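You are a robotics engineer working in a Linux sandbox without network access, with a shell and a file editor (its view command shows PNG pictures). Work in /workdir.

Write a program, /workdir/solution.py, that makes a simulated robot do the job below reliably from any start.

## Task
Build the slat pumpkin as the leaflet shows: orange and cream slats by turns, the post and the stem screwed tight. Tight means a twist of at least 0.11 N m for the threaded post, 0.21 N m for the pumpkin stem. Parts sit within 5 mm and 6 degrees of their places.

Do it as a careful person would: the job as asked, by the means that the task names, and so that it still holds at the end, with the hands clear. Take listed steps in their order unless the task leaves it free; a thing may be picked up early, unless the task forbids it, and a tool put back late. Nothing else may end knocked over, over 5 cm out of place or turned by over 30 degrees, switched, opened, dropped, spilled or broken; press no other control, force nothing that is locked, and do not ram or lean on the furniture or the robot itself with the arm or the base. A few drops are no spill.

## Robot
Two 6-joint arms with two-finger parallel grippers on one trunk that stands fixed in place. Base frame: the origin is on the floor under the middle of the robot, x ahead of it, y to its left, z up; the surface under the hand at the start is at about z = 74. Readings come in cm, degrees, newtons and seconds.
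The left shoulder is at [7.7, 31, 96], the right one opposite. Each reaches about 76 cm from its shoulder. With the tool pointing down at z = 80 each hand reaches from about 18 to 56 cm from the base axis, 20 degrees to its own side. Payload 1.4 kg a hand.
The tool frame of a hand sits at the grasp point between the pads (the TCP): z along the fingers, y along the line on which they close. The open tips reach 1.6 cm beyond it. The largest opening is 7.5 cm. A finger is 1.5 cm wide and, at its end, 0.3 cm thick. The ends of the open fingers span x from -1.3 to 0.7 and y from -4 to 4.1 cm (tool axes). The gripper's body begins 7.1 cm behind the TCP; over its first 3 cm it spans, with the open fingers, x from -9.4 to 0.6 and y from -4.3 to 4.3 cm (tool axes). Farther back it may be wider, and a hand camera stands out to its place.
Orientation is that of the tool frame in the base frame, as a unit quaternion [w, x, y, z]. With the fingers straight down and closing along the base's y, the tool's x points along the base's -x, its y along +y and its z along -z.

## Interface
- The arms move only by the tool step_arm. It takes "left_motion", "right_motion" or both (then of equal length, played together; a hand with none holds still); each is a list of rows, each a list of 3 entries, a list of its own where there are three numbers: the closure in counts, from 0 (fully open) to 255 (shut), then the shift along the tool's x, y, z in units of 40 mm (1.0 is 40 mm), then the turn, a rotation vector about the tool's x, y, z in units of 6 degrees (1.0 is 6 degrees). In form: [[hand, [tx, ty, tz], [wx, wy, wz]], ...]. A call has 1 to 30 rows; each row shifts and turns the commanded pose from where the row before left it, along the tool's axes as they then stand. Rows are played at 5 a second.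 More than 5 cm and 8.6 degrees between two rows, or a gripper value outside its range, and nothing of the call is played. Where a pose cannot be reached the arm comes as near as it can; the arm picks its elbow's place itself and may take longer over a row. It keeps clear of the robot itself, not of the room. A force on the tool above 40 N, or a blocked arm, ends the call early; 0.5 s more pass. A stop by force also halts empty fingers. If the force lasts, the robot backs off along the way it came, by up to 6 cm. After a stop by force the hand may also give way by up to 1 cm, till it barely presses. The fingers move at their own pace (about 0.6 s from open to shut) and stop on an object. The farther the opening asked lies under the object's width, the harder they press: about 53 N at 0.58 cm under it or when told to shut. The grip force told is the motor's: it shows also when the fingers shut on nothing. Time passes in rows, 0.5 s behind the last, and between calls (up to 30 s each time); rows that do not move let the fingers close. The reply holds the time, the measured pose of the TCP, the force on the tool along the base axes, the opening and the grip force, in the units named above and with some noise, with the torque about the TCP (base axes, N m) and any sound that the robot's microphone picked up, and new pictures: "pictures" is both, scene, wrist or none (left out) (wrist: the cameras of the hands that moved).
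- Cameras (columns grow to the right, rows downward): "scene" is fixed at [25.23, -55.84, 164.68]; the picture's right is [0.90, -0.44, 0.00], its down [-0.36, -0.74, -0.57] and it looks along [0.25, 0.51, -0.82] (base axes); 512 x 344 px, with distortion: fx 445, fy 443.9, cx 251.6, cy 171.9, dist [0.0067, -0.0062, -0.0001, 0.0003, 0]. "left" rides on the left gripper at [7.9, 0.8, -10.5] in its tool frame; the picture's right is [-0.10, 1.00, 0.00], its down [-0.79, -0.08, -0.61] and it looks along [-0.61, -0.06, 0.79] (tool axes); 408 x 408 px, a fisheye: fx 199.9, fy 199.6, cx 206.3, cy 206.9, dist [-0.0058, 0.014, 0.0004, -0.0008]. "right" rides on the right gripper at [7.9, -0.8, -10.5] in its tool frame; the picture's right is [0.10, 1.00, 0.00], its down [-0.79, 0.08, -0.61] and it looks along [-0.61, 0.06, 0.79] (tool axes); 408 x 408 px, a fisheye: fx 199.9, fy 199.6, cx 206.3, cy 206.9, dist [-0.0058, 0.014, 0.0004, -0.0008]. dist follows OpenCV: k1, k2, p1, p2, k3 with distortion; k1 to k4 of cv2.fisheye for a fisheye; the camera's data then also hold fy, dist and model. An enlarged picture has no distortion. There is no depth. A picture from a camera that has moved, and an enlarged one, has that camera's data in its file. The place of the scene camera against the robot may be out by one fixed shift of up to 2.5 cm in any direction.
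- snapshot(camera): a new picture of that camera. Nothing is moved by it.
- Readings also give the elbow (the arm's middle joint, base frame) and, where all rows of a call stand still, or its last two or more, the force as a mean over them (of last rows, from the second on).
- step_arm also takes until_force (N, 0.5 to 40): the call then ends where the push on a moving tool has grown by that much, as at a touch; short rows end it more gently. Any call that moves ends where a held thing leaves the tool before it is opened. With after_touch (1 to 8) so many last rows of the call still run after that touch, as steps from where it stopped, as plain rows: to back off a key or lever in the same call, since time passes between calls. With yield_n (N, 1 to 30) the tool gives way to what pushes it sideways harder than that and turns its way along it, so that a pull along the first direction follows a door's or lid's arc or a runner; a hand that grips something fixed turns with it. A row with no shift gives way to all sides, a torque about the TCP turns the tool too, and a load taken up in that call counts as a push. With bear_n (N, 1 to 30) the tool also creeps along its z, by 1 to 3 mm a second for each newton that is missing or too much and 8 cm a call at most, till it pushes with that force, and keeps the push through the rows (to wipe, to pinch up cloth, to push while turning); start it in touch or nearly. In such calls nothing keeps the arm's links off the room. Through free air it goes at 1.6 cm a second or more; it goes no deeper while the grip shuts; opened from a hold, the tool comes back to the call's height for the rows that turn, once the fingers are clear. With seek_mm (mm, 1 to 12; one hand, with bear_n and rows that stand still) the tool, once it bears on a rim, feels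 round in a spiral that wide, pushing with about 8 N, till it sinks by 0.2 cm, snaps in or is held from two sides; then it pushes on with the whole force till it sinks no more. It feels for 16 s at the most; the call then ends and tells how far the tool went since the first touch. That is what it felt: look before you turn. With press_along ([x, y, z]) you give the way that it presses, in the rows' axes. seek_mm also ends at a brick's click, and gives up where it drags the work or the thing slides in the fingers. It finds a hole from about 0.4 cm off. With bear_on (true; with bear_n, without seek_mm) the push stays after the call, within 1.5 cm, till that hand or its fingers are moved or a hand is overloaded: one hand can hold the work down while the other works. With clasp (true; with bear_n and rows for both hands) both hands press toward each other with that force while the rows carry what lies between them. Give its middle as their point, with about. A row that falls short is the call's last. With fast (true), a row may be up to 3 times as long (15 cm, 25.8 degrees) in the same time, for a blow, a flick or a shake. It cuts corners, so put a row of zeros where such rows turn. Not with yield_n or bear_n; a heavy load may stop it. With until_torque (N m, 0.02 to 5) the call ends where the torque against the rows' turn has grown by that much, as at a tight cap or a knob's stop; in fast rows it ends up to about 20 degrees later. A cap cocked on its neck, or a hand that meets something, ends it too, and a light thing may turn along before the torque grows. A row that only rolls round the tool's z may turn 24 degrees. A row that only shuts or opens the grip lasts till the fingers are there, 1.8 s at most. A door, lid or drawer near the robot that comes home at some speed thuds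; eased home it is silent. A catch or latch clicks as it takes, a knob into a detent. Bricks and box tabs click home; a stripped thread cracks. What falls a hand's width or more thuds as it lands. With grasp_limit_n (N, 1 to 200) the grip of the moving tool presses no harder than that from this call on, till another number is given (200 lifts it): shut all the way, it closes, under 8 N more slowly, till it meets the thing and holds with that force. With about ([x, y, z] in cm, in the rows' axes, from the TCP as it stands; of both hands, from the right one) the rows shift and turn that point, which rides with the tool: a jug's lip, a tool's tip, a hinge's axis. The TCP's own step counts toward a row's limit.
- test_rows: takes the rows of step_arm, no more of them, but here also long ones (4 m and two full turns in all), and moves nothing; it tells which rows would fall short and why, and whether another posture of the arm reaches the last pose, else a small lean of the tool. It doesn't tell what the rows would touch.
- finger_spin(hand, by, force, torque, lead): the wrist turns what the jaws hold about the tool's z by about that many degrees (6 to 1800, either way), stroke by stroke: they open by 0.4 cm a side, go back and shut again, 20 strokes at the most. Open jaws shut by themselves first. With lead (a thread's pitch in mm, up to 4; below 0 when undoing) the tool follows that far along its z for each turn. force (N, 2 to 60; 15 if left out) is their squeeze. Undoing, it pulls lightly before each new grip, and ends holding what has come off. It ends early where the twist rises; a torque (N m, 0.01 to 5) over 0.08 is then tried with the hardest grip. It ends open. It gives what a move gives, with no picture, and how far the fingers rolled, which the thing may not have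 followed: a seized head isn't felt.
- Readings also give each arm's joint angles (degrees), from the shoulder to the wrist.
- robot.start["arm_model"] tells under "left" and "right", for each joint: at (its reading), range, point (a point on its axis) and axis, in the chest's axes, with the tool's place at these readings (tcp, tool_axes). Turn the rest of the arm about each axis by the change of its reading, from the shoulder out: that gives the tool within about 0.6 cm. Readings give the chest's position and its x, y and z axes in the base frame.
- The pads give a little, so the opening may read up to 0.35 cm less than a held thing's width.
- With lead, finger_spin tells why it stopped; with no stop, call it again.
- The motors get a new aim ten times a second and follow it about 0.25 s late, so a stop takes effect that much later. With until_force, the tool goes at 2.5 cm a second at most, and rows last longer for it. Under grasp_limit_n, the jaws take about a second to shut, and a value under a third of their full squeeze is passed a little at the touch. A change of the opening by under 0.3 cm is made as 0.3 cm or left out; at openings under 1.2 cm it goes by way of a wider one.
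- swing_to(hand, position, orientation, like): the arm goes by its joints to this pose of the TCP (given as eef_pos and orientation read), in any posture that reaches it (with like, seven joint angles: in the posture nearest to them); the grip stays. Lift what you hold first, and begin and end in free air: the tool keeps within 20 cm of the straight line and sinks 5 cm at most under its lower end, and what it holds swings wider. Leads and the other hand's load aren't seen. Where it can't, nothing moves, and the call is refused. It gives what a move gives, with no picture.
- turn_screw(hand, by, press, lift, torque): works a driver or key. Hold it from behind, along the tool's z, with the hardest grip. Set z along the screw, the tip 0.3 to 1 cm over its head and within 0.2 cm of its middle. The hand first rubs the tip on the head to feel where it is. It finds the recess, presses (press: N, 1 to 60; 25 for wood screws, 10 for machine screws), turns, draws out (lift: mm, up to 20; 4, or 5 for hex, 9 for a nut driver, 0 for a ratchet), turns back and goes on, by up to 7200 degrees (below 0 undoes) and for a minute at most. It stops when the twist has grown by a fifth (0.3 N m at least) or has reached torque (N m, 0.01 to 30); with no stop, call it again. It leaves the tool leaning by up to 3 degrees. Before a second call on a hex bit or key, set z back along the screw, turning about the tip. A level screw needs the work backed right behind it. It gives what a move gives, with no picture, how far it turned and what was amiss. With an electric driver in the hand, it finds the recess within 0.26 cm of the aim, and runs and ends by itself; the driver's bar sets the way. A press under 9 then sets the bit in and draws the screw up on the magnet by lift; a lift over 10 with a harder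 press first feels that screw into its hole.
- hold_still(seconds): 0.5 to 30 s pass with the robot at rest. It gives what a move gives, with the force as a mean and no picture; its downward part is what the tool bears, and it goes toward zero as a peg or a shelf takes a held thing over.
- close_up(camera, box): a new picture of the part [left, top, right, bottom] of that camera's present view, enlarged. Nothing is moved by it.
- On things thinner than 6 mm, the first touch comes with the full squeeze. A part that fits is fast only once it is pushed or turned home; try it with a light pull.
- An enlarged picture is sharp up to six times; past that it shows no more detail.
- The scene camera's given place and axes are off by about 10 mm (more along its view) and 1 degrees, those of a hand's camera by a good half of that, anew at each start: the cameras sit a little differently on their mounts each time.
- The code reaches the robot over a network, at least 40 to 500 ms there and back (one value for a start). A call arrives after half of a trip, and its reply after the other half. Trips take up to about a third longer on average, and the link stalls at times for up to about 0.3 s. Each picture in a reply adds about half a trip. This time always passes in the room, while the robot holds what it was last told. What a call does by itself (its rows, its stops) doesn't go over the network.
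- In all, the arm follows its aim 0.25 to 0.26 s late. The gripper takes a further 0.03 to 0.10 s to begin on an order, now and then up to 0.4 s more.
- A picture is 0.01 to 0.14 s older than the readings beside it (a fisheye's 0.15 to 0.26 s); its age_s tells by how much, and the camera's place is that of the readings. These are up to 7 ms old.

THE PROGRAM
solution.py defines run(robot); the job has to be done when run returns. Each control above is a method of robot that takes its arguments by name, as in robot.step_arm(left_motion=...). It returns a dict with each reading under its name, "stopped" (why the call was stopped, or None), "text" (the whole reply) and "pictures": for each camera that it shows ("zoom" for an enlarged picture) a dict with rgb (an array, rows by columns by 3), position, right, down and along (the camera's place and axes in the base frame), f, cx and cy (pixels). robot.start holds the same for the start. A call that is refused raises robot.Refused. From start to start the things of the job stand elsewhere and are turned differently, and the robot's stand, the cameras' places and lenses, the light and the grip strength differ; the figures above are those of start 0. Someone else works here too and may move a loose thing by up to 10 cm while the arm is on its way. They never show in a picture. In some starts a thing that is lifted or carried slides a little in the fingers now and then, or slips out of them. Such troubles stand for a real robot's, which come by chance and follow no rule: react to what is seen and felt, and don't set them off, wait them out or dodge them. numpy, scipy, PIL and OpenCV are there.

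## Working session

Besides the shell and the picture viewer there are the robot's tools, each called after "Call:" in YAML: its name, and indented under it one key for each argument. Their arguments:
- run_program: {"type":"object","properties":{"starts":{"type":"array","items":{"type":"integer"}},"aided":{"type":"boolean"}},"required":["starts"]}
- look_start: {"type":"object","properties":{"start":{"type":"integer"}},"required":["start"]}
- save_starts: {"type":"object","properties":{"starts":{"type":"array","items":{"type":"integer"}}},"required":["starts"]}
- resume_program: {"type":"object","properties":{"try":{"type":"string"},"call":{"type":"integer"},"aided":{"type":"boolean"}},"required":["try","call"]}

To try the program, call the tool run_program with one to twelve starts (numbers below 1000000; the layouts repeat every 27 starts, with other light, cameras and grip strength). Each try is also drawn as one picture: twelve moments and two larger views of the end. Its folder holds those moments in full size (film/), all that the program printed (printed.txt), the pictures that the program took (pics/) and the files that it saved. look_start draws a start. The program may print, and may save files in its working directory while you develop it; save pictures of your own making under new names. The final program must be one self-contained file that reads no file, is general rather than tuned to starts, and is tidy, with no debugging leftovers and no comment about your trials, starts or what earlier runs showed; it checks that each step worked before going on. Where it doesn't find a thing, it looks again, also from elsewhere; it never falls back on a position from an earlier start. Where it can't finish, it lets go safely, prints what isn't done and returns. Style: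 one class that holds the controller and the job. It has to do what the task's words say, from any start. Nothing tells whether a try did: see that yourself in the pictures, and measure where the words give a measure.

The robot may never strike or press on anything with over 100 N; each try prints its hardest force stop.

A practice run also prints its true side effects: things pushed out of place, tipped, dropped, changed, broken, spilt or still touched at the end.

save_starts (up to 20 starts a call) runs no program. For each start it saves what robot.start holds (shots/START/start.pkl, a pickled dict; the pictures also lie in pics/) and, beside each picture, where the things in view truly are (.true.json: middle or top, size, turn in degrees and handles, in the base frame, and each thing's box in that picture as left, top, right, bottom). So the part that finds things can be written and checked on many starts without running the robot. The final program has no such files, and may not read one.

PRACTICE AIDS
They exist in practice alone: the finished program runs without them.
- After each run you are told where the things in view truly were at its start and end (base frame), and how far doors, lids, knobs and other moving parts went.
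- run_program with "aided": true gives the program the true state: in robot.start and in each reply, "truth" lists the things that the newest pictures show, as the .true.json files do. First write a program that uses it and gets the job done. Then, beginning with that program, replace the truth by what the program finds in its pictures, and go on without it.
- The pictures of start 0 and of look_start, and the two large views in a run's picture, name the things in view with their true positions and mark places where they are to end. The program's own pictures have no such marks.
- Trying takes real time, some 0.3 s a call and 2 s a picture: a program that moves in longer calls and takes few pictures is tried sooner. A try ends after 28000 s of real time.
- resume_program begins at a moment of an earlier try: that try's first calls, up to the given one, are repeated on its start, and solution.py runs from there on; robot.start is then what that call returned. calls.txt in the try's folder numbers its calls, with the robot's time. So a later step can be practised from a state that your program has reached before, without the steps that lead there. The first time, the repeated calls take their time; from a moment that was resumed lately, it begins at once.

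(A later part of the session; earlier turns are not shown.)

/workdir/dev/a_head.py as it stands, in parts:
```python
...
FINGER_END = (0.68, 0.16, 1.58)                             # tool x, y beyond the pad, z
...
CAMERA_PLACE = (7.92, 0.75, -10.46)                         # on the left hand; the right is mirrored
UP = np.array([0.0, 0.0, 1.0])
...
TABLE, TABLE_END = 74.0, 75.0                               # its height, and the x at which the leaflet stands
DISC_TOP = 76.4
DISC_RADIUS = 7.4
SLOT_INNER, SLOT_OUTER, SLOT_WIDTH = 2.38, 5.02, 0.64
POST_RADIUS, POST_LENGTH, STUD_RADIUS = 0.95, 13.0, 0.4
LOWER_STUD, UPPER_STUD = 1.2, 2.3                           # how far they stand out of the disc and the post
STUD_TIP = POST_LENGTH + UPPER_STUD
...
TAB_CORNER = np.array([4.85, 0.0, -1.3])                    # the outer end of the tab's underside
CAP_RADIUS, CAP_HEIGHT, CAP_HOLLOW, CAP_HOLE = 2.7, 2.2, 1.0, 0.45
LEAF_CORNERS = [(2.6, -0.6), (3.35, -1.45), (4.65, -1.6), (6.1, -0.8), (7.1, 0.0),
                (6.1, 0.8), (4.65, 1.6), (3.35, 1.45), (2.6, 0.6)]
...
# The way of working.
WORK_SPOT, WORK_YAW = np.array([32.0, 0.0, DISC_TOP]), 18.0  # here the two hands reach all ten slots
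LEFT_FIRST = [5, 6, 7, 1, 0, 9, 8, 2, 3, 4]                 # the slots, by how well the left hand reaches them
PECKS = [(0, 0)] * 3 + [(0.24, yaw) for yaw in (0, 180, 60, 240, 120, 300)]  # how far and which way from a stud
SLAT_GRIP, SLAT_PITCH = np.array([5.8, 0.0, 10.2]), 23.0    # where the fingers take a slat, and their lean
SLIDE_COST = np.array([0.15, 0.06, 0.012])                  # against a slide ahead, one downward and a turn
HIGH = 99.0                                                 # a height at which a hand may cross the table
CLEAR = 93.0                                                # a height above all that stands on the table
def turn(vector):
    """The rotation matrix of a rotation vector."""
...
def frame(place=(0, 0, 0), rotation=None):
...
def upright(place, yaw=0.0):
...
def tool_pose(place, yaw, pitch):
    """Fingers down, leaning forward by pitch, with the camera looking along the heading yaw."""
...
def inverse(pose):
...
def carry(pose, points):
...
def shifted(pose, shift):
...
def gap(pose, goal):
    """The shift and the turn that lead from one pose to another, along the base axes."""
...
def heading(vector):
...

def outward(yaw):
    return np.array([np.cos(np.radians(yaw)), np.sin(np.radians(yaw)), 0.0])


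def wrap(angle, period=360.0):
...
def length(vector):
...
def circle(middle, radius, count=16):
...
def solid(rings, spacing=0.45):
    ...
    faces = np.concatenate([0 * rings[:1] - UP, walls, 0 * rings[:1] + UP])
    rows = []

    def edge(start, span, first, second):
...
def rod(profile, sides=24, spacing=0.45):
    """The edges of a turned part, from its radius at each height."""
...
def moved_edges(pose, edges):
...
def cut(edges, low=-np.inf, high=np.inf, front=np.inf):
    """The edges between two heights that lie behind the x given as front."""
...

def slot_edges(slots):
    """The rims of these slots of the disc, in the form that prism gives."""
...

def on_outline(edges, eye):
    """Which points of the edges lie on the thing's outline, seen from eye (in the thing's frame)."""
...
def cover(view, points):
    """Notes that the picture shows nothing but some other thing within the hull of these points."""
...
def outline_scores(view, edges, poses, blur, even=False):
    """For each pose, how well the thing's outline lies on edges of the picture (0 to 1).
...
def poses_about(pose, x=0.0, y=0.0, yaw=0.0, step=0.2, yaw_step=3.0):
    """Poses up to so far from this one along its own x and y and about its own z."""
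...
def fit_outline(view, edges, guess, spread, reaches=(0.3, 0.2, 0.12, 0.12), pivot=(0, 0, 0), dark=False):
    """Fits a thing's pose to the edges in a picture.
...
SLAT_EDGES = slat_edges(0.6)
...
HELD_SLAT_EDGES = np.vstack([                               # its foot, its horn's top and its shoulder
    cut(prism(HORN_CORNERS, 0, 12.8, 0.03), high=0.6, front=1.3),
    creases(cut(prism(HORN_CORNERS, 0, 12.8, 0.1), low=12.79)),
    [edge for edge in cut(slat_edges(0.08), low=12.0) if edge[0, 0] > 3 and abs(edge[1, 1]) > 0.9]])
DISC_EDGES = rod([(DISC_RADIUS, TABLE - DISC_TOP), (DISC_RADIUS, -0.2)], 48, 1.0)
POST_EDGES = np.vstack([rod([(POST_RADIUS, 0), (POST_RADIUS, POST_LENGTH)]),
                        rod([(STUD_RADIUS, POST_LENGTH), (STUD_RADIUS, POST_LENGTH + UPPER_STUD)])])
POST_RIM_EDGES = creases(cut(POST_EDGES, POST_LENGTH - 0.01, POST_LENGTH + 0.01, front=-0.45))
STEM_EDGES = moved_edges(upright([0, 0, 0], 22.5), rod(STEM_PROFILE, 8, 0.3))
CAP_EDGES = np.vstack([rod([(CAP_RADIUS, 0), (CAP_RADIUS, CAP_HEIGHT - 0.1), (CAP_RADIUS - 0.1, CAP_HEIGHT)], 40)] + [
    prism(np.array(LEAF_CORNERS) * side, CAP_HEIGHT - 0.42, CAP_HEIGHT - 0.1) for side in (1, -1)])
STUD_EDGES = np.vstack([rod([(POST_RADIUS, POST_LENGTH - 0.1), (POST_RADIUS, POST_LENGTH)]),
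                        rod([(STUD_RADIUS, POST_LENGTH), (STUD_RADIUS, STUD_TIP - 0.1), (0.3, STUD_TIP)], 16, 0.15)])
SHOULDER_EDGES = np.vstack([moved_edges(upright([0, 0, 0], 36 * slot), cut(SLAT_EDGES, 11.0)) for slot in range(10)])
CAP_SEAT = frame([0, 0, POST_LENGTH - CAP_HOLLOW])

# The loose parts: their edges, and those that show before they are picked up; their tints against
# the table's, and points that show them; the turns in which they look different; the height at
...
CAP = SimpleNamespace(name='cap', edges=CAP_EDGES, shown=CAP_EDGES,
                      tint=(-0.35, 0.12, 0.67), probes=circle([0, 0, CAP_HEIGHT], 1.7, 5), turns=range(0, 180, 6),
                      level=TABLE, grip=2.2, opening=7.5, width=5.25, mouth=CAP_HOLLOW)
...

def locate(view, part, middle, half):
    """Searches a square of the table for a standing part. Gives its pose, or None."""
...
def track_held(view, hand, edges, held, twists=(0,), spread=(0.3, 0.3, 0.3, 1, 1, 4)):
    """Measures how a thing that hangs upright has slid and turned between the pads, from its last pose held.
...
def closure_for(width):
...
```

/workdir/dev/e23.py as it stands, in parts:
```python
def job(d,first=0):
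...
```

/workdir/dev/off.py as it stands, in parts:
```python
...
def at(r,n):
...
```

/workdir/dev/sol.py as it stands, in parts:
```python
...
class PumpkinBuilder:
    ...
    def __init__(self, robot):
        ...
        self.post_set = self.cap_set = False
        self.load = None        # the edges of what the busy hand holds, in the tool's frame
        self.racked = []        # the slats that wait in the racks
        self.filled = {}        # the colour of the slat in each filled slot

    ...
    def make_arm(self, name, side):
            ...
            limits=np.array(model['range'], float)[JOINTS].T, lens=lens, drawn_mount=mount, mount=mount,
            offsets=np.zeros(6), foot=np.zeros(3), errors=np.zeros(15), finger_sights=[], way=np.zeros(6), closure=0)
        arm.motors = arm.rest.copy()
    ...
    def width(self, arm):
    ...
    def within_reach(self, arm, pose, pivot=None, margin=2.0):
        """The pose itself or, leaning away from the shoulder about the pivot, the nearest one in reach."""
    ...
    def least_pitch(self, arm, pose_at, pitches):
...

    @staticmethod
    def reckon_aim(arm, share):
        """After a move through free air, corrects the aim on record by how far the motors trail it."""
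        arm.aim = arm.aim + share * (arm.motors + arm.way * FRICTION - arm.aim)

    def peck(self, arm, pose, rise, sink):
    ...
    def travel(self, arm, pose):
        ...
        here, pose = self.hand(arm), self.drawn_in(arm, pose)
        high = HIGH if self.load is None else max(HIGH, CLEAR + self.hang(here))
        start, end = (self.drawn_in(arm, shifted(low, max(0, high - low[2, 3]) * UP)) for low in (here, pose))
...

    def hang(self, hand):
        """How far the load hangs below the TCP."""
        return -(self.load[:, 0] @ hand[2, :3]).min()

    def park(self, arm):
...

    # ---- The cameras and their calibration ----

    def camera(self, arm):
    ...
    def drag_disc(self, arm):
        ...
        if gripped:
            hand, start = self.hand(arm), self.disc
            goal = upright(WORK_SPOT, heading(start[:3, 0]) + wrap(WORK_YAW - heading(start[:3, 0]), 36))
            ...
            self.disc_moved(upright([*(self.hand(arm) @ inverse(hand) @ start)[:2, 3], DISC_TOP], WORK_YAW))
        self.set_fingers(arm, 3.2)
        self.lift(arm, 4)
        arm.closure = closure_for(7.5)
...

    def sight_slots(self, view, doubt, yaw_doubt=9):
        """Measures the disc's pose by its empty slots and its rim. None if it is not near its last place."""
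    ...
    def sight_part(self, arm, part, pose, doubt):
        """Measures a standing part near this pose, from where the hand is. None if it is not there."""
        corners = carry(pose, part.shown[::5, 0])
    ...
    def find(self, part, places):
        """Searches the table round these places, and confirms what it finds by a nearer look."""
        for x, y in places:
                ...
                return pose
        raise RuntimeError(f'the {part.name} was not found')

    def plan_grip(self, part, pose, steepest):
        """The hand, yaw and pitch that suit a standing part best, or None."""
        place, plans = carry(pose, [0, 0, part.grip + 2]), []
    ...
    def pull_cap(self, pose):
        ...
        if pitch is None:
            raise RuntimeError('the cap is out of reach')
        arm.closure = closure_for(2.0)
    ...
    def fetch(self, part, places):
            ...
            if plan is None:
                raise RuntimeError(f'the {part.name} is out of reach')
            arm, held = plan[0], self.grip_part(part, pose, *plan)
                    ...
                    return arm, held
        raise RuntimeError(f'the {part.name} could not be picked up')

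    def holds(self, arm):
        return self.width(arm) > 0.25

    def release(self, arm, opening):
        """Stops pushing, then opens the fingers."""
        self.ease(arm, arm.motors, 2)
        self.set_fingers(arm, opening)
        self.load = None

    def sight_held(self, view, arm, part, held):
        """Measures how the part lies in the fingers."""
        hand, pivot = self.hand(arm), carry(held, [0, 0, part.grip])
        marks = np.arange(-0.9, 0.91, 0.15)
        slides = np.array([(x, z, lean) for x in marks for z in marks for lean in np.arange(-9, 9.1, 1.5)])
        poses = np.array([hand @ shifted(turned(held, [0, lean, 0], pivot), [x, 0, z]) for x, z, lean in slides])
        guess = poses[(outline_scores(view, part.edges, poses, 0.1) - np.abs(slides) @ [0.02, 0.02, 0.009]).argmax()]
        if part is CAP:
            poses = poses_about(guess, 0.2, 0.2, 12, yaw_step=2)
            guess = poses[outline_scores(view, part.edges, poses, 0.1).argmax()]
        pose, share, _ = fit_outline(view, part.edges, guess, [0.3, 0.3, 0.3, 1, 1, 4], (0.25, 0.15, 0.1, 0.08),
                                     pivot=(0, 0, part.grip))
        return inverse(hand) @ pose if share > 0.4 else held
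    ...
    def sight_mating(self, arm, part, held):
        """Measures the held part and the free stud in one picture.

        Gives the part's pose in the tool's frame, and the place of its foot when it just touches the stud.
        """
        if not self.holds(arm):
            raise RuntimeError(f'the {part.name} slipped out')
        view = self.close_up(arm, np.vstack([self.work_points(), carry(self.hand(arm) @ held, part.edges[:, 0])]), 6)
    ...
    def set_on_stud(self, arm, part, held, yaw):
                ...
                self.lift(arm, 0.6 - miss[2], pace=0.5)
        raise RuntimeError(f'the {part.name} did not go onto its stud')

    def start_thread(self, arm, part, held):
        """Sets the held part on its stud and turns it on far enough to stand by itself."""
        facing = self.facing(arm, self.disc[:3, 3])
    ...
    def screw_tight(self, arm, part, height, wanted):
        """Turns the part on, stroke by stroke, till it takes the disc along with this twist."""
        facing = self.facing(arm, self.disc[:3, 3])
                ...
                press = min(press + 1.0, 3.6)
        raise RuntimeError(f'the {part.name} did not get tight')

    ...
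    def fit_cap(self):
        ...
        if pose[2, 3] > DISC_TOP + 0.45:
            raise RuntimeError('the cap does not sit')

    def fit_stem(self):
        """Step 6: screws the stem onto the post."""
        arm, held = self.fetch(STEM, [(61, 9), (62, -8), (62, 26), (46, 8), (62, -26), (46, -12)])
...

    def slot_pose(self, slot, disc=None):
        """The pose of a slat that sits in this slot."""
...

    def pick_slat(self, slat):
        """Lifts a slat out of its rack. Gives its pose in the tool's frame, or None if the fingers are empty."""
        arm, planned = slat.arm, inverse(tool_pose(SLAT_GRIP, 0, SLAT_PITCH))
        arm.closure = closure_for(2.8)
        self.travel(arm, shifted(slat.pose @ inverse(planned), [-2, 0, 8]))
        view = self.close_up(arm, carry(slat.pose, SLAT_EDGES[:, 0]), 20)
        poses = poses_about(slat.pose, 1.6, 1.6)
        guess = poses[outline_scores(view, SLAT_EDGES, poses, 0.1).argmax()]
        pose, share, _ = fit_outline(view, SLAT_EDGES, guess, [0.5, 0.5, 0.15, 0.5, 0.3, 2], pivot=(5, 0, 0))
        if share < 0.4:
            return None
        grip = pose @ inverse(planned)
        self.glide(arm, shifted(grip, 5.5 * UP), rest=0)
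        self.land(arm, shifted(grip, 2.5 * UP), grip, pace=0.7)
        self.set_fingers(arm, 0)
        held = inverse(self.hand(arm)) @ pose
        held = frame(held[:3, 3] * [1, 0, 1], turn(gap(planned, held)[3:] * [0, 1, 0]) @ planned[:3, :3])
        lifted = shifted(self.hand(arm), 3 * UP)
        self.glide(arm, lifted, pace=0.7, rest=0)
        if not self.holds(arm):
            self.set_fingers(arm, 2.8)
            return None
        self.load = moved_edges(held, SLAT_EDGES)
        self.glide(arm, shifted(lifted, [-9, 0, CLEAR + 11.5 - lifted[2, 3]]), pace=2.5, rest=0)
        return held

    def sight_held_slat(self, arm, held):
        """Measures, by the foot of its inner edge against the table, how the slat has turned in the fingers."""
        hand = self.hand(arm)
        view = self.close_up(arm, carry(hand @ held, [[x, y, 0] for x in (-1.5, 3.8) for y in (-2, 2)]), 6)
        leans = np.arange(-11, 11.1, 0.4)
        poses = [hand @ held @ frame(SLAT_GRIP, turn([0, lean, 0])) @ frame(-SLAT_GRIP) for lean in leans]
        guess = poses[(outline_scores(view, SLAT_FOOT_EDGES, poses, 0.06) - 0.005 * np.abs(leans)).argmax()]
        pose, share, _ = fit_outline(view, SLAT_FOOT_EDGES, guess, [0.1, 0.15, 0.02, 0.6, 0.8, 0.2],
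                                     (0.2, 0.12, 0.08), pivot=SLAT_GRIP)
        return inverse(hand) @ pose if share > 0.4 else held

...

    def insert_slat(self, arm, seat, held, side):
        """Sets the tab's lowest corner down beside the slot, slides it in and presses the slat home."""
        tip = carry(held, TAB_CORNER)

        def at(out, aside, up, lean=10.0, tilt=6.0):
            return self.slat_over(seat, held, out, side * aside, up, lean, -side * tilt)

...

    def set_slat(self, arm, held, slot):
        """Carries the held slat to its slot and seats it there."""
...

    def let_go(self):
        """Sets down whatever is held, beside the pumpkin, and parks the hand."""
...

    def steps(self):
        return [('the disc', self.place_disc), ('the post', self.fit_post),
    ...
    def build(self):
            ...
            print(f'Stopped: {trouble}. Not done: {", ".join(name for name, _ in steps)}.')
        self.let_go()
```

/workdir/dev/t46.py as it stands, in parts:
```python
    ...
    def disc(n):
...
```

```bash
cd /workdir/dev; ls /workdir/shots | tr '\n' ' '; cat > t61.py <<'E'
from off import *
import json
b=at('031_start6',230)
for s in range(27):
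    T={}
    for f in glob.glob(f'/workdir/shots/{s}/**/*.true.json',recursive=True):
        d=json.load(open(f)); d=d if isinstance(d,list) else [v for v in d.values() if isinstance(v,list)][0]
        for t in d: T[t['name']]=t
    c=T.get('leaf cap'); st=T.get('pumpkin stem'); po=T.get('threaded post')
    if not c: print(s,'none'); continue
    pose=upright([*c['centre'][:2],TABLE],c['yaw']); plan=b.plan_grip(CAP,pose,40); p2=b.plan_grip(CAP,pose,60)
    if plan: continue
    arm=b.left if pose[1,3]>0 else b.right; yaw=b.facing(arm,pose[:3,3]); out=[]
    for far in (0,0.8,3.4):
        def touch(pitch,up=1.0):
            end = carry(pose, [0, 0, CAP_HEIGHT + up]) + far * outward(yaw)
            return tool_pose(end - tool_pose([0, 0, 0], yaw, pitch)[:3, :3] @ FINGER_END, yaw, pitch)
        out.append(b.least_pitch(arm,touch,range(20,76,2)))
    print(s,'cap',c['centre'][:2],'askew',round(wrap(c['yaw']-yaw,180)),'steep grip',p2 and (p2[0].name,round(p2[1]),p2[2]),'touch',out,'stem',st and st['centre'][:2],'post',po and po['centre'][:2])
E
python3 t61.py
```

```text
0 1 10 11 12 13 14 15 16 17 18 19 2 20 21 22 23 24 25 26 27 28 29 3 4 5 6 7 8 9 6 cap [72.0, -34.8] askew -42 steep grip ('right', -24, 42) touch [42, 42, 48] stem [64.7, -4.6] post [62.5, 15.0]
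8 cap [66.8, -24.7] askew -89 steep grip None touch [30, 32, 38] stem [57.3, -1.2] post [62.5, 25.0]
12 cap [63.2, -3.1] askew -88 steep grip ('left', -50, 50) touch [36, 38, 42] stem [63.3, 14.4] post [62.5, 25.0]
13 cap [67.6, -6.2] askew 70 steep grip ('right', 66, 54) touch [42, 42, 48] stem [65.1, 4.7] post [62.5, 15.0]
16 cap [65.4, -4.0] askew 46 steep grip ('right', 54, 42) touch [40, 42, 44] stem [57.5, 17.2] post [62.5, 25.0]
17 cap [63.3, -22.3] askew -88 steep grip ('right', -57, 42) touch [24, 26, 32] stem [55.9, 17.9] post [62.5, 25.0]
21 cap [65.7, -19.3] askew 76 steep grip ('right', 65, 42) touch [30, 32, 38] stem [58.7, 15.9] post [62.5, 25.0]
26 cap [65.9, -1.7] askew 68 steep grip ('right', 70, 56) touch [42, 42, 48] stem [62.9, 14.9] post [62.5, 25.0]
```

```bash
cd /workdir/dev; python3 - <<'E'
s=open('a_head.py').read()
old=s[s.index("WORK_SPOT, WORK_YAW"):s.index("SLAT_GRIP, SLAT_PITCH")]
s=s.replace(old,'''WORK_SPOT = np.array([29.0, 0.0, DISC_TOP])                 # here both hands reach the work from straight above
PECKS = [(0, 0), (0, 0), (0, 0), (0.15, 0), (-0.15, 0), (0, 0), (0, 0.13), (0, -0.13),
         (0.15, 0), (-0.15, 0), (0.28, 0), (-0.28, 0)]      # how far ahead of a stud and beside it to try
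''')
s=s.replace('''def outward(yaw):''','''def looking(tool):
    """The heading along which the camera of a tool looks."""
    return heading(tool[:3, 2] - tool[:3, 0])


def outward(yaw):''')
old=s[s.index("# The loose parts: their edges"):s.index("def locate(")]
s=s.replace(old,'''# The loose parts: their edges, those that show before they are picked up and those that show in the
# hand; their tints against the table's, and points that show them; the turns in which they look
# different, and those that a grip may give them; the height at which they stand; the height of the
# grip, the fingers' opening for it and their width in it; how deep their bore begins.
POST = SimpleNamespace(
    name='post', edges=POST_EDGES, shown=cut(POST_EDGES, 3.2), in_hand=np.vstack([POST_EDGES, POST_RIM_EDGES]),
    tint=(-0.15, 0.45, 0.07), probes=[(0, 0, 5), (0, 0, 8), (0, 0, 11)], turns=[0], twists=(0,),
    level=TABLE + 0.6, grip=12.7, opening=4.5, width=1.8, mouth=0.0)
CAP = SimpleNamespace(
    name='cap', edges=CAP_EDGES, shown=CAP_EDGES, in_hand=CAP_EDGES,
    tint=(-0.35, 0.12, 0.67), probes=circle([0, 0, CAP_HEIGHT], 1.7, 5), turns=range(0, 180, 6),
    twists=(0, -5, 5, -10, 10), level=TABLE, grip=2.2, opening=7.5, width=5.25, mouth=CAP_HOLLOW)
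STEM = SimpleNamespace(
    name='stem', edges=STEM_EDGES, shown=STEM_EDGES, in_hand=STEM_EDGES,
    tint=(-0.75, 0.34, -0.04), probes=[(0, 0, 1), (0, 0, 2.5), (0, 0, 4)], turns=[0, 15, 30],
    twists=(0, -11.25, 11.25, 22.5), level=TABLE, grip=3.9, opening=5.0, width=2.5, mouth=0.0)


''')
s=s.replace('''STUD_EDGES = np.vstack([rod([(POST_RADIUS, POST_LENGTH - 0.1)''','''STUD_EDGES = np.vstack([rod([(POST_RADIUS, POST_LENGTH - 0.1)''')
s=s.replace('''SHOULDER_EDGES = np.vstack([moved_edges(upright([0, 0, 0], 36 * slot), cut(SLAT_EDGES, 11.0)) for slot in range(10)])''','''SHOULDER_EDGES = in_slots(cut(SLAT_EDGES, 11.0), range(10))''')
s=s.replace('''def slot_edges(slots):''','''def in_slots(edges, slots):
    """Copies of these edges, turned about the disc's axis to each of these slots."""
    return np.vstack([edges[:0]] + [moved_edges(upright([0, 0, 0], 36 * slot), edges) for slot in slots])


def slot_edges(slots):''')
old=s[s.index("    rows = []\n    for slot in slots:"):s.index("def on_outline(")]
s=s.replace(old,'''    rims = [([along, side * SLOT_WIDTH / 2, 0], side * np.array([0, 1, 0]))
            for along in np.linspace(SLOT_INNER + 0.25, SLOT_OUTER - 0.25, 7) for side in (1, -1)]
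    rims += [([along, across, 0], side * np.array([1, 0, 0]))
             for across in (-0.13, 0.0, 0.13) for along, side in ((SLOT_INNER, -1), (SLOT_OUTER, 1))]
    return in_slots(np.array([[point, np.cross(way, UP), UP + 0.01 * way, -UP] for point, way in rims]), slots)


''')
open('a_head.py','w').write(s)

s=open('b_core.py').read()
s=s.replace("        self.load = None        # the edges of what the busy hand holds, in the tool's frame\n","")
s=s.replace("finger_sights=[], way=np.zeros(6), closure=0)","finger_sights=[], way=np.zeros(6), closure=0,\n            load=None, held=None)   # the edges of what the hand holds, and its pose in the tool's frame")
s=s.replace("high = HIGH if self.load is None else max(HIGH, CLEAR + self.hang(here))","high = HIGH if arm.load is None else max(HIGH, CLEAR + self.hang(arm, here))")
s=s.replace('''    def hang(self, hand):
        """How far the load hangs below the TCP."""
        return -(self.load[:, 0] @ hand[2, :3]).min()
''','''    @staticmethod
    def hang(arm, tool):
        """How far the hand's load hangs below the TCP in this pose."""
        return tool[2, 3] - carry(tool @ arm.held, arm.load[:, 0])[:, 2].min()
''')
s=s.replace('''    # ---- The cameras and their calibration ----
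''','''    def holds(self, arm):
        return self.width(arm) > 0.25

    def release(self, arm, opening):
        """Stops pushing, then opens the fingers."""
        self.ease(arm, arm.motors, 2)
        self.set_fingers(arm, opening)
        arm.load = arm.held = None

    def carried(self, arm):
        """The pose of what the hand holds."""
        return self.hand(arm) @ arm.held

    @staticmethod
    def holding(arm, place, yaw):
        """The tool's pose, looking along yaw, in which the held part stands upright at this place."""
        tool = inverse(arm.held)
        return upright(place, yaw - looking(tool)) @ tool

    # ---- The cameras and their calibration ----
''')
open('b_core.py','w').write(s)

s=open('c_disc.py').read()
old=s[s.index("            hand, start = self.hand(arm), self.disc"):s.index("        self.set_fingers(arm, 3.2)\n        self.lift(arm, 4)")]
s=s.replace(old,'''            hand, start = self.hand(arm), self.disc[:3, 3]
            straight = np.clip(start[0] - 42, 0, 6)
            self.glide(arm, shifted(hand, [-straight, 0, 0]), shifted(hand, WORK_SPOT - start), pace=1.0, rest=3)
            self.disc_moved(shifted(self.disc, gap(hand, self.hand(arm))[:3] * [1, 1, 0]))
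''')
old=s[s.index("    def sight_slots("):]
s=s.replace(old,'''    # ---- Keeping track of the work: the disc with all that is on it ----

    def slot_pose(self, slot, disc=None):
        """The pose of a slat that sits in this slot."""
        return (self.disc if disc is None else disc) @ upright([0, 0, 0], 36 * slot)

    def sight_slots(self, view, doubt, yaw_doubt):
        """Measures the disc's pose by its empty slots and its rim. None if it is not near its last place."""
        for slot in self.filled:
            cover(view, carry(self.slot_pose(slot), SLAT_EDGES[:, 0]))
        if self.post_set:
            cover(view, carry(self.disc, POST_EDGES[:, 0]))
        slots = slot_edges([slot for slot in range(10) if slot not in self.filled])
        edges = np.vstack([slots, DISC_EDGES])
        poses = poses_about(self.disc, doubt, doubt, yaw_doubt)
        guess = poses[outline_scores(view, edges, poses, 0.12).argmax()]
        guess = fit_outline(view, edges, guess, [1, 1, 0.2, 0.4, 0.4, 5], (0.25, 0.15))[0]
        pose, share, _ = fit_outline(view, slots, guess, [0.3, 0.3, 0.1, 0.3, 0.3, 1], (0.15, 0.1), dark=True)
        if share < 0.5:
            return None
        self.disc = upright([*pose[:2, 3], DISC_TOP], heading(pose[:3, 0]))
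        return pose

    def sight_top(self, view, doubt, yaw_doubt):
        """Measures the disc's pose by the top of the pumpkin. None if it is not near its last place."""
        edges = np.vstack([moved_edges(CAP_SEAT, CAP_EDGES), cut(STUD_EDGES, CAP_TOP)] if self.cap_set
                          else [SHOULDER_EDGES, STUD_EDGES])
        poses = poses_about(self.disc, doubt, doubt, yaw_doubt)
        guess = poses[outline_scores(view, edges, poses, 0.12).argmax()]
        pose, share, _ = fit_outline(view, edges, guess, [0.5, 0.5, 0.2, 0.4, 0.4, 3], (0.25, 0.15, 0.1),
                                     pivot=(0, 0, POST_LENGTH))
        if share < 0.4:
            return None
        self.disc = upright([*carry(pose, [0, 0, POST_LENGTH])[:2], DISC_TOP], heading(pose[:3, 0]))
        return pose

    def sight_work(self, view, doubt, yaw_doubt=9):
        """Measures the disc's pose by what shows best at this stage."""
        pose = (self.sight_top if len(self.filled) == 10 else self.sight_slots)(view, doubt, yaw_doubt)
        if pose is None:
            raise LookupError('the disc is not where it was')
        return pose

    def work_points(self):
        """Points round what shows the disc's pose best at this stage."""
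        if len(self.filled) == 10:
            return circle(self.disc[:3, 3] + 12.5 * UP, 7.5)
        return circle(self.disc[:3, 3], DISC_RADIUS + 1)

    def free_hand(self):
        """The empty hand that suits the work's place best."""
        return min((arm for arm in (self.left, self.right) if arm.load is None),
                   key=lambda arm: -arm.side * self.disc[1, 3] - 3 * (arm is self.busy))

    def search_work(self, view):
        """Searches a picture for the work, far round its last place and at any turn."""
        edges = np.vstack([DISC_EDGES, POST_EDGES if self.post_set else slot_edges(range(10)),
                           in_slots(cut(SLAT_EDGES, 8.0)[::2], self.filled)])
        poses = poses_about(self.disc, 11, 11, 15, step=0.5, yaw_step=5)
        guess = poses[outline_scores(view, edges, poses, 0.25).argmax()]
        edges = np.vstack([edges, slot_edges([slot for slot in range(10) if slot not in self.filled])])
        poses = poses_about(guess, 0.5, 0.5, 180, step=0.25)
        turns = np.abs(wrap(heading(poses[:, :3, 0].T) - heading(self.disc[:3, 0])))
        self.disc = poses[(outline_scores(view, edges, poses, 0.13) - 0.0004 * turns).argmax()]
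        self.sight_work(view, 1.0, 90 if self.cap_set else 9)

    def find_work(self):
        """Looks for the work from above, and if need be from two more sides."""
        arm, last = self.free_hand(), self.disc
        for swerve in (0, 50, -50):
            middle = carry(last, [0, 0, 6])
            self.travel(arm, self.viewing_pose(arm, middle, self.facing(arm, middle) + swerve, 10, 104))
            try:
                self.search_work(self.close_up(arm, np.vstack([circle(middle + z * UP, 18) for z in (-6, 6)]), 0))
                self.sight_work(self.close_up(arm, self.work_points(), 4), 1.0)
                return
            except LookupError:
                self.disc = last
        raise RuntimeError('the disc was not found again')

    def move_work(self, arm, yaw):
        """Lifts the work by the post's stud and sets it down at the work spot, turned toward this yaw."""
        spin = np.clip(wrap(yaw - heading(self.disc[:3, 0])), -80, 80)
        facing = self.facing(arm, self.disc[:3, 3]) - spin / 2

        def grip(up=0.0):
            stud = carry(self.disc, [0, 0, POST_LENGTH + 1.3])
            lean = self.within_reach(arm, tool_pose(stud + 3 * UP, facing, 6))[:3, :3]
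            return frame(stud + up * UP, lean) @ frame([0, 0, -0.7])

        arm.closure = closure_for(3.2)
        self.travel(arm, grip(4))
        self.sight_work(self.close_up(arm, self.work_points(), 2), 1.6)
        self.land(arm, grip(2.3), grip(), pace=0.5)
        if 0.4 < self.set_fingers(arm, 0) < 1.1:
            hand, goal = self.hand(arm), upright(WORK_SPOT, heading(self.disc[:3, 0]) + spin)
            down = goal @ inverse(self.disc) @ hand
            self.glide(arm, shifted(hand, 2.5 * UP), shifted(down, 2.5 * UP), pace=0.8, rest=2)
            self.glide(arm, down, start=shifted(down, 2.5 * UP), pace=0.3)
            self.disc = goal
        self.release(arm, 3.2)
        self.glide(arm, shifted(self.hand(arm), 4 * UP), pace=1.0, rest=2)
        self.sight_work(self.close_up(arm, self.work_points(), 6), 2.4, 15)

    def arrange_work(self, yaw, slack=3.0):
        """Sees to it that the work stands near the work spot and is turned to about this yaw."""
        for _ in range(6):
            turned_right = not self.post_set or abs(wrap(yaw - heading(self.disc[:3, 0]))) < 12
            if self.cap_set or turned_right and length(self.disc[:3, 3] - WORK_SPOT) < slack:
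                return
            arm = self.free_hand()
            try:
                if self.post_set:
                    self.move_work(arm, yaw)
                else:
                    self.drag_disc(arm)
                    self.find_work()
            except LookupError:
                self.find_work()
        raise RuntimeError('the disc could not be brought to the work spot')

    def persist(self, action, *arguments):
        """Does the action. Where the work is not at its place, fetches it back and begins the action anew."""
        for _ in range(4):
            try:
                return action(*arguments)
            except LookupError:
                yaw = heading(self.disc[:3, 0])
                self.lift(self.busy, 3)
                self.find_work()
                self.arrange_work(yaw)
        raise RuntimeError('the disc cannot be kept in sight')
''')
open('c_disc.py','w').write(s)
s=open('a_head.py').read()
s=s.replace("LEAF_CORNERS = [","CAP_TOP = POST_LENGTH - CAP_HOLLOW + CAP_HEIGHT             # above the disc's top, once it sits\nLEAF_CORNERS = [")
s=s.replace("CAP_RADIUS, CAP_HEIGHT, CAP_HOLLOW, CAP_HOLE = 2.7, 2.2, 1.0, 0.45","CAP_RADIUS, CAP_HEIGHT, CAP_HOLLOW = 2.7, 2.2, 1.0")
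open('a_head.py','w').write(s)
E
cat > d_parts.py <<'E'

    # ---- Fetching the loose parts ----

    def sight_part(self, arm, part, pose, doubt):
        """Measures a standing part near this pose, from where the hand is. None if it is not there."""
        corners = carry(pose, part.shown[::5, 0])
        view = self.close_up(arm, np.vstack([corners + doubt * outward(yaw) for yaw in range(0, 360, 90)]), 4)
        return locate(view, part, pose[:3, 3], doubt)

    def find(self, part, places):
        """Searches the table round these places, and confirms what it finds by a nearer look."""
        for x, y in places:
            arm, middle = self.left if y > 0 else self.right, np.array([x, y, TABLE + part.grip / 2])
            self.travel(arm, self.viewing_pose(arm, middle, self.facing(arm, middle), 25, 103))
            view = self.close_up(arm, np.vstack([circle(middle + z * UP, 17) for z in (-3, 6)]), 0)
            pose = locate(view, part, middle, 14)
            if pose is not None:
                pose = self.sight_part(arm, part, pose, 2.0)
            if pose is not None:
                return pose
        raise RuntimeError(f'the {part.name} was not found')

    def plan_grip(self, part, pose, steepest):
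        """The hand, yaw and pitch that suit a standing part best, or None."""
        place, plans = carry(pose, [0, 0, part.grip + 2]), []
        for arm in (self.left, self.right):
            for swerve in range(-80, 81, 5) if part is CAP else [0]:
                yaw = self.facing(arm, place) + swerve
                askew = abs(wrap(yaw - heading(pose[:3, 0]), 180)) if part is CAP else 0
                pitches = range(16, steepest + 1, 2) if askew <= 26 else []
                pitch = self.least_pitch(arm, lambda pitch: tool_pose(place, yaw, pitch), pitches)
                if pitch is not None:
                    plans.append((pitch + 0.3 * askew + 0.05 * abs(swerve), arm, yaw, pitch))
        return min(plans, key=lambda plan: plan[0])[1:] if plans else None

    def grip_part(self, part, pose, arm, yaw, pitch):
        """Shuts the fingers on a standing part and lifts it. Gives whether they hold it."""
        def grip(up=0.0):
            return tool_pose(carry(pose, [0, 0, part.grip + up]), yaw, pitch)

        arm.closure = closure_for(7.5)
        self.travel(arm, shifted(grip(5.5), -3 * outward(yaw)))
        pose = self.sight_part(arm, part, pose, 2.0)
        if pose is None:
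            return False
        arm.closure = closure_for(part.opening)
        self.glide(arm, grip(4.8), pace=1.2, rest=0)
        self.land(arm, grip(2.5), grip(), pace=0.6)
        if abs(self.set_fingers(arm, 0) - part.width) < 0.45:
            held = inverse(self.hand(arm)) @ upright(pose[:3, 3], heading(pose[:3, 0]) if part is CAP else yaw)
            self.lift(arm, 3.5, pace=0.7)
            if self.holds(arm):
                arm.load, arm.held = part.edges, shifted(held, [0, -carry(held, [0, 0, part.grip])[1], 0])
                return True
        self.set_fingers(arm, part.opening)
        self.lift(arm, 5)
        return False

    def pull_cap(self, pose):
        """Hooks the shut fingers over the cap's far rim, clear of its leaves, and draws it nearer."""
        arm = self.left if pose[1, 3] > 0 else self.right
        yaw = self.facing(arm, pose[:3, 3])
        leaves = wrap(heading(pose[:3, 0]) - yaw, 180)
        way = outward(yaw - np.copysign(max(0, 52 - abs(leaves)), leaves))

        def hook(pitch, up, drawn=0.0):
            end = carry(pose, [0, 0, CAP_HEIGHT + up]) + (CAP_RADIUS + 1.1 - drawn) * way
            return tool_pose(end - tool_pose([0, 0, 0], yaw, pitch)[:3, :3] @ FINGER_END, yaw, pitch)

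        pitch = self.least_pitch(arm, lambda pitch: hook(pitch, 1.5), range(20, 56, 2))
        if pitch is None:
            raise RuntimeError('the cap is out of reach')
        arm.closure = closure_for(7.5)
        self.travel(arm, hook(pitch, 5, 6))
        pose = self.sight_part(arm, CAP, pose, 2.0)
        if pose is not None:
            arm.closure = closure_for(0.6)
            self.land(arm, hook(pitch, 1.5), hook(pitch, -0.9))
            self.glide(arm, hook(pitch, -0.9, 6), start=hook(pitch, -0.9), pace=0.5)
            self.glide(arm, hook(pitch, 4, 5), pace=1.0, rest=0)
            arm.closure = closure_for(7.5)

    def fetch(self, part, places):
        """Finds a part and lifts it. Gives the hand that holds it."""
        for _ in range(9):
            pose = self.find(part, places)
            places = [pose[:2, 3], *places]
            plan = self.plan_grip(part, pose, 40 if part is CAP else 56)
            if plan is None and part is CAP:
                self.pull_cap(pose)
            elif plan is None:
                raise RuntimeError(f'the {part.name} is out of reach')
            elif self.grip_part(part, pose, *plan):
                return plan[0]
        raise RuntimeError(f'the {part.name} could not be picked up')

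    # ---- Steps 2, 5 and 6: the parts that go on a stud ----

    def sight_mating(self, arm, part):
        """Measures the held part and the free stud in one picture.

        Gives the place of the part's foot when it just touches the stud.
        """
        if not self.holds(arm):
            raise RuntimeError(f'the {part.name} slipped out')
        view = self.close_up(arm, np.vstack([self.work_points(), carry(self.carried(arm), part.edges[:, 0])]), 6)
        arm.held = track_held(view, self.hand(arm), part.in_hand, arm.held, part.twists)
        cover(view, carry(self.carried(arm), part.edges[:, 0]))
        return carry(self.sight_work(view, 1.6), [0, 0, (STUD_TIP if self.post_set else LOWER_STUD) - part.mouth])

    def set_on_stud(self, arm, part, yaw):
        """Pecks at the free stud with the held part till it is seen to have sunk onto it."""
        tip = carry(self.disc, [0, 0, STUD_TIP if self.post_set else LOWER_STUD])
        self.travel(arm, self.holding(arm, tip + 3.5 * UP, yaw))
        tip = self.sight_mating(arm, part) + part.mouth * UP
        self.glide(arm, self.holding(arm, tip + 1.2 * UP, yaw), rest=2)
        self.reckon_aim(arm, 0.5)
        seat, bias = self.sight_mating(arm, part), np.zeros(3)
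        for ahead, aside in 3 * PECKS:
            aimed = seat + ahead * outward(yaw) + aside * outward(yaw + 90)
            self.peck(arm, self.holding(arm, aimed + bias, yaw), 1.3, 0.8)
            bias += 0.6 * (aimed - self.carried(arm)[:3, 3]) * [1, 1, 0]
            seat = self.sight_mating(arm, part)
            foot = self.carried(arm)[:3, 3]
            miss, ray = foot - seat, foot - self.camera(arm)[:3, 3]
            if miss[2] < -0.37 and length(miss[:2]) < 0.45:
                return
            if abs(miss[2]) < 0.3:
                seat += 0.7 * ray * miss[2] / ray[2]    # the two touch: a gap between them is an error in depth
            if miss[2] < -0.2:
                self.lift(arm, 0.6 - miss[2], pace=0.5)
        raise RuntimeError(f'the {part.name} did not go onto its stud')

    def start_thread(self, arm, part):
        """Sets the held part on its stud and turns it on far enough to stand by itself."""
        facing = self.facing(arm, self.disc[:3, 3])
        self.set_on_stud(arm, part, facing + 55)
        foot = self.carried(arm)[:3, 3] - 0.5 * UP
        self.glide(arm, *[self.holding(arm, foot, facing + yaw) for yaw in range(50, -66, -5)])
        self.release(arm, part.opening)
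        self.lift(arm, 5.5)

    def twist(self, arm, height, press):
        """Takes the part on the disc's axis at this height and gives it half a turn, pressing it down.

        The disc is kept at the work spot meanwhile. Gives the twists felt on the way, in N m.
        """
        place = carry(self.disc, [0, 0, height])
        start = self.facing(arm, place) + 90
        self.glide(arm, tool_pose(place, start - 90, 0), tool_pose(place, start - 12, 0), rest=0)
        self.land(arm, tool_pose(place, start - 8, 0), tool_pose(place, start, 0))
        self.set_fingers(arm, 0)
        if not self.holds(arm):
            raise RuntimeError('the fingers found nothing to turn')
        held = inverse(self.hand(arm)) @ upright(place, start)
        pull = (WORK_SPOT - place) * [1, 1, 0]
        pull /= max(1.0, length(pull))
        poses = [upright(place - press * UP + pull * share, start - 180 * share) @ inverse(held)
                 for share in np.linspace(0, 1, 4)]
        self.glide(arm, poses[0])
        twists = []
        for here, there in zip(poses, poses[1:]):
            self.glide(arm, there, start=here)
            twists.append(self.reading[arm.name + '_moment'][2])
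        self.disc = upright([*carry(self.hand(arm) @ held, [0, 0, 0])[:2], DISC_TOP], heading(self.disc[:3, 0]))
        return twists

    def screw_tight(self, arm, part, height, wanted):
        """Turns the part on, stroke by stroke, till it takes the disc along with this twist."""
        def over(up):
            return tool_pose(carry(self.disc, [0, 0, height + up]), self.facing(arm, self.disc[:3, 3]) - 30, 0)

        def sight():
            view = self.close_up(arm, self.work_points(), 2)
            if part is STEM:
                cover(view, carry(self.disc, STEM_EDGES[:, 0] + CAP_TOP * UP))
            self.sight_work(view, 1.2, 90 if part is STEM else 18)

        opening, press = part.width + 2.0, 0.6
        arm.closure = closure_for(opening)
        if length(gap(self.hand(arm), over(0))[:2]) > 5:
            self.travel(arm, over(5.5))
        self.glide(arm, over(5.5), rest=2)
        sight()
        self.glide(arm, over(3), over(0), pace=0.8, rest=0)
        for _ in range(18):
            twists = self.twist(arm, height, press)
            self.release(arm, opening)
            sight()
            if min(twists[-2:]) > wanted:
                self.lift(arm, 5)
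                return
            if twists[-1] > 0.13:
                press = min(press + 1.0, 3.6)
        raise RuntimeError(f'the {part.name} did not get tight')

    def fit_post(self):
        """Step 2: takes the post out past the slats and screws it onto the disc's stud."""
        self.survey_racks()
        x, y = min((slat.pose[:2, 3] for slat in self.racked if slat.arm is self.left), key=lambda place: place[1])
        arm = self.fetch(POST, [(62, y + 3), (62, y - 10), (66, y + 14)])
        hand, foot = self.hand(arm), self.carried(arm)[:3, 3]
        way = [foot[:2], (min(foot[0], x + 14), y - 6), (x - 3, y - 8)]
        self.glide(arm, *[shifted(hand, [*place, 81.5] - foot) for place in way], rest=0)
        self.persist(self.start_thread, arm, POST)
        self.post_set = True
        self.persist(self.screw_tight, arm, POST, 12.6, 0.2)

    def set_cap(self, arm):
        """Lowers the held cap over the stud and the slats' horns, with its leaves in line with two slats."""
        def in_line(yaw):
            return yaw + wrap(heading(self.disc[:3, 0]) + looking(inverse(arm.held)) - yaw, 36)

        yaw = in_line(self.facing(arm, self.disc[:3, 3]))
        self.set_on_stud(arm, CAP, yaw)
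        seated = self.holding(arm, [*self.carried(arm)[:2, 3], DISC_TOP + CAP_SEAT[2, 3] - 1.0], in_line(yaw))
        self.glide(arm, seated, pace=0.3)
        self.disc, self.cap_set = upright(self.disc[:3, 3], heading((seated @ arm.held)[:3, 0])), True
        self.release(arm, 6.8)
        self.lift(arm, 4.5)

    def check_cap(self, arm):
        top = carry(self.disc, [0, 0, CAP_TOP])
        self.travel(arm, self.viewing_pose(arm, top, self.facing(arm, top), 20, 99))
        if self.sight_work(self.close_up(arm, self.work_points(), 4), 1.4)[2, 3] > DISC_TOP + 0.45:
            raise RuntimeError('the cap does not sit')

    def fit_cap(self):
        """Step 5: sets the leaf cap on."""
        self.arrange_work(heading(self.disc[:3, 0]), 2.0)
        arm = self.fetch(CAP, [(62, -22), (62, -3), (56, -36), (62, 16), (46, -20), (46, 2)])
        self.persist(self.set_cap, arm)
        self.persist(self.check_cap, arm)

    def fit_stem(self):
        """Step 6: screws the stem onto the post."""
        arm = self.fetch(STEM, [(61, 9), (62, -8), (62, 26), (46, 8), (62, -26), (46, -12)])
        self.persist(self.start_thread, arm, STEM)
        self.persist(self.screw_tight, arm, STEM, CAP_TOP + 3.7, 0.33)
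E
python3 - <<'E'
s=open('e_slats.py').read()
old=s[s.index("    def slot_pose("):s.index("    @staticmethod\n    def slat_over")]
s=s.replace(old,'''    def pick_slat(self, slat):
        """Lifts a slat out of its rack. Gives whether the fingers hold it."""
        arm, planned = slat.arm, inverse(tool_pose(SLAT_GRIP, 0, SLAT_PITCH))
        arm.closure = closure_for(2.8)
        self.travel(arm, shifted(slat.pose @ inverse(planned), [-2, 0, 8]))
        view = self.close_up(arm, carry(slat.pose, SLAT_EDGES[:, 0]), 20)
        poses = poses_about(slat.pose, 1.2, 1.6)
        scores = outline_scores(view, SLAT_EDGES, poses, 0.1, even=True) - 0.1 * abs(poses[:, 0, 3] - slat.pose[0, 3])
        pose, share, _ = fit_outline(view, SLAT_EDGES, poses[scores.argmax()], [0.2, 0.5, 0.15, 0.5, 0.3, 2],
                                     pivot=(5, 0, 0))
        if share < 0.4:
            return False
        grip = pose @ inverse(planned)
        self.glide(arm, shifted(grip, 5.5 * UP), rest=0)
        self.land(arm, shifted(grip, 2.5 * UP), grip, pace=0.7)
        self.set_fingers(arm, 0)
        held = inverse(self.hand(arm)) @ pose
        held = frame(held[:3, 3] * [1, 0, 1], turn(gap(planned, held)[3:] * [0, 1, 0]) @ planned[:3, :3])
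        lifted = shifted(self.hand(arm), 3 * UP)
        self.glide(arm, lifted, pace=0.7, rest=0)
        if not self.holds(arm):
            self.set_fingers(arm, 2.8)
            return False
        arm.load, arm.held = SLAT_EDGES, held
        self.glide(arm, shifted(lifted, [-9, 0, CLEAR + 11.5 - lifted[2, 3]]), pace=2.5, rest=0)
        return True

    def sight_held_slat(self, arm):
        """Measures how the slat has slid and turned in the fingers."""
        if not self.holds(arm):
            raise RuntimeError('a slat slipped out')
        view = self.close_up(arm, carry(self.carried(arm), SLAT_EDGES[:, 0]), 18)
        view.hidden[:] = 0      # the edges that count lie in front of the fingers
        arm.held = track_held(view, self.hand(arm), HELD_SLAT_EDGES, arm.held, spread=[0.15, 0.15, 0.2, 0.6, 1, 0.2])

''')
s=s.replace('''    def insert_slat(self, arm, seat, held, side):
        """Sets the tab's lowest corner down beside the slot, slides it in and presses the slat home."""
        tip = carry(held, TAB_CORNER)
''','''    def insert_slat(self, arm, seat, side):
        """Sets the tab's lowest corner down beside the slot, slides it in and presses the slat home.

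        Gives whether the slat has gone down by the depth of its tab.
        """
        tip = carry(arm.held, TAB_CORNER)
''').replace("return self.slat_over(seat, held, out, side * aside","return self.slat_over(seat, arm.held, out, side * aside")
old=s[s.index("    def set_slat("):]
s=s.replace(old,'''    def set_slat(self, arm, slot):
        """Carries the held slat to its slot and seats it there."""
        def beside(up):
            seat = self.slot_pose(slot)
            eye = carry(inverse(seat) @ self.slat_over(seat, arm.held, 0, 0, up), CAMERA_PLACE)
            return self.slat_over(seat, arm.held, max(3.0, POST_RADIUS - eye[0]), 0, up)

        def sight(points, doubt):
            view = self.close_up(arm, points, 3)
            cover(view, carry(self.carried(arm), SLAT_EDGES[:, 0]))
            return self.sight_work(view, doubt)

        side = 1 if wrap(heading(self.slot_pose(slot)[:3, 0]) - self.facing(arm, self.disc[:3, 3])) > 0 else -1
        for attempt in range(9):
            self.travel(arm, self.within_reach(arm, beside(CLEAR - DISC_TOP)))
            self.sight_held_slat(arm)
            seen = sight(circle(self.disc[:3, 3], DISC_RADIUS + 2), 2.0)
            self.glide(arm, beside(1.5), pace=2.0, rest=2)
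            try:
                seen = sight(carry(self.slot_pose(slot), [[x, y, 0] for x in (0, 9) for y in (-5, 5)]), 1.6)
            except LookupError:
                if attempt == 0:
                    continue
            if self.insert_slat(arm, self.slot_pose(slot, seen), side if attempt % 3 < 2 else -side):
                self.release(arm, 1.9)
                self.lift(arm, 4.5)
                return
            self.ease(arm, arm.motors, 2)
            self.lift(arm, DISC_TOP + 1.4 - carry(self.carried(arm), TAB_CORNER)[2], pace=0.6)
        raise RuntimeError('a slat did not go into its slot')

    def check_slat(self, arm, slot):
        """Looks down on the slat just set, to see that it stands in its slot."""
        for swerve in (0, 20):
            self.travel(arm, self.within_reach(arm, self.slot_pose(slot) @ tool_pose([8.5, 0, 25], swerve, 10)))
            view = self.close_up(arm, np.vstack([circle(self.disc[:3, 3] + z * UP, 10) for z in (0, 12)]), 2)
            fingers = view.hidden.copy()
            seat = self.slot_pose(slot, self.sight_work(view, 3.0))
            view.hidden = fingers
            if outline_scores(view, SLAT_EDGES, poses_about(seat, 0.4, 0.4), 0.13).max() > 0.4:
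                return
        raise RuntimeError('a slat does not stand in its slot')

    def fit_slats(self, colour):
        """Sets the five slats of this colour into every other slot.

        One slot points straight ahead. Each hand fills slots that point away from its own side.
        """
        slats = sorted((slat for slat in self.racked if slat.colour == colour),
                       key=lambda slat: (slat.arm is self.right, abs(slat.pose[1, 3])))
        first = min((slot for slot in range(10) if slot not in self.filled),
                    key=lambda slot: abs(wrap(heading(self.slot_pose(slot)[:3, 0]) + 144)))
        for index, slat in sorted(enumerate(slats), key=lambda job: job[1].arm is not self.busy):
            arm, slot = slat.arm, (first + 2 * index) % 10
            self.arrange_work(arm.side * min(arm.side * (72 * index - 144), 36) - 36 * slot)
            if not any(self.pick_slat(slat) for _ in range(3)):
                raise RuntimeError(f'one of the {colour} slats could not be picked up')
            self.persist(self.set_slat, arm, slot)
            self.filled.add(slot)
            self.persist(self.check_slat, arm, slot)
''')
open('e_slats.py','w').write(s)
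s=open('b_core.py').read()
s=s.replace("        self.racked = []        # the slats that wait in the racks\n        self.filled = {}        # the colour of the slat in each filled slot","        self.racked = []        # the slats as they were found in the racks\n        self.filled = set()     # the slots that have a slat")
open('b_core.py','w').write(s)
s=open('f_job.py').read()
old=s[s.index("    def let_go("):s.index("    def steps(")]
s=s.replace(old,'''    def let_go(self, arm):
        """Sets down whatever the hand holds, beside the pumpkin, and parks the hand."""
        if arm.load is not None and self.holds(arm):
            self.lift(arm, 3)
            spot = tool_pose([34, 24 * arm.side, TABLE], 0, np.degrees(np.arccos(-self.hand(arm)[2, 2])))
            self.travel(arm, shifted(spot, (self.hang(arm, spot) + 2) * UP))
            self.lift(arm, -2.3, pace=0.4)
        if arm is self.busy:
            self.release(arm, min(7.5, self.width(arm) + 1.5))
            self.lift(arm, 5)
            self.park(arm)

''')
s=s.replace("        self.let_go()\n","        for arm in sorted((self.left, self.right), key=lambda arm: arm is not self.busy):\n            self.let_go(arm)\n")
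open('f_job.py','w').write(s)
E
cat [a-y]_*.py > sol.py; python3 -c "import sol"; awk 'length>120{print FILENAME": "FNR}' [a-y]_*.py
```

```text
(no output)
```

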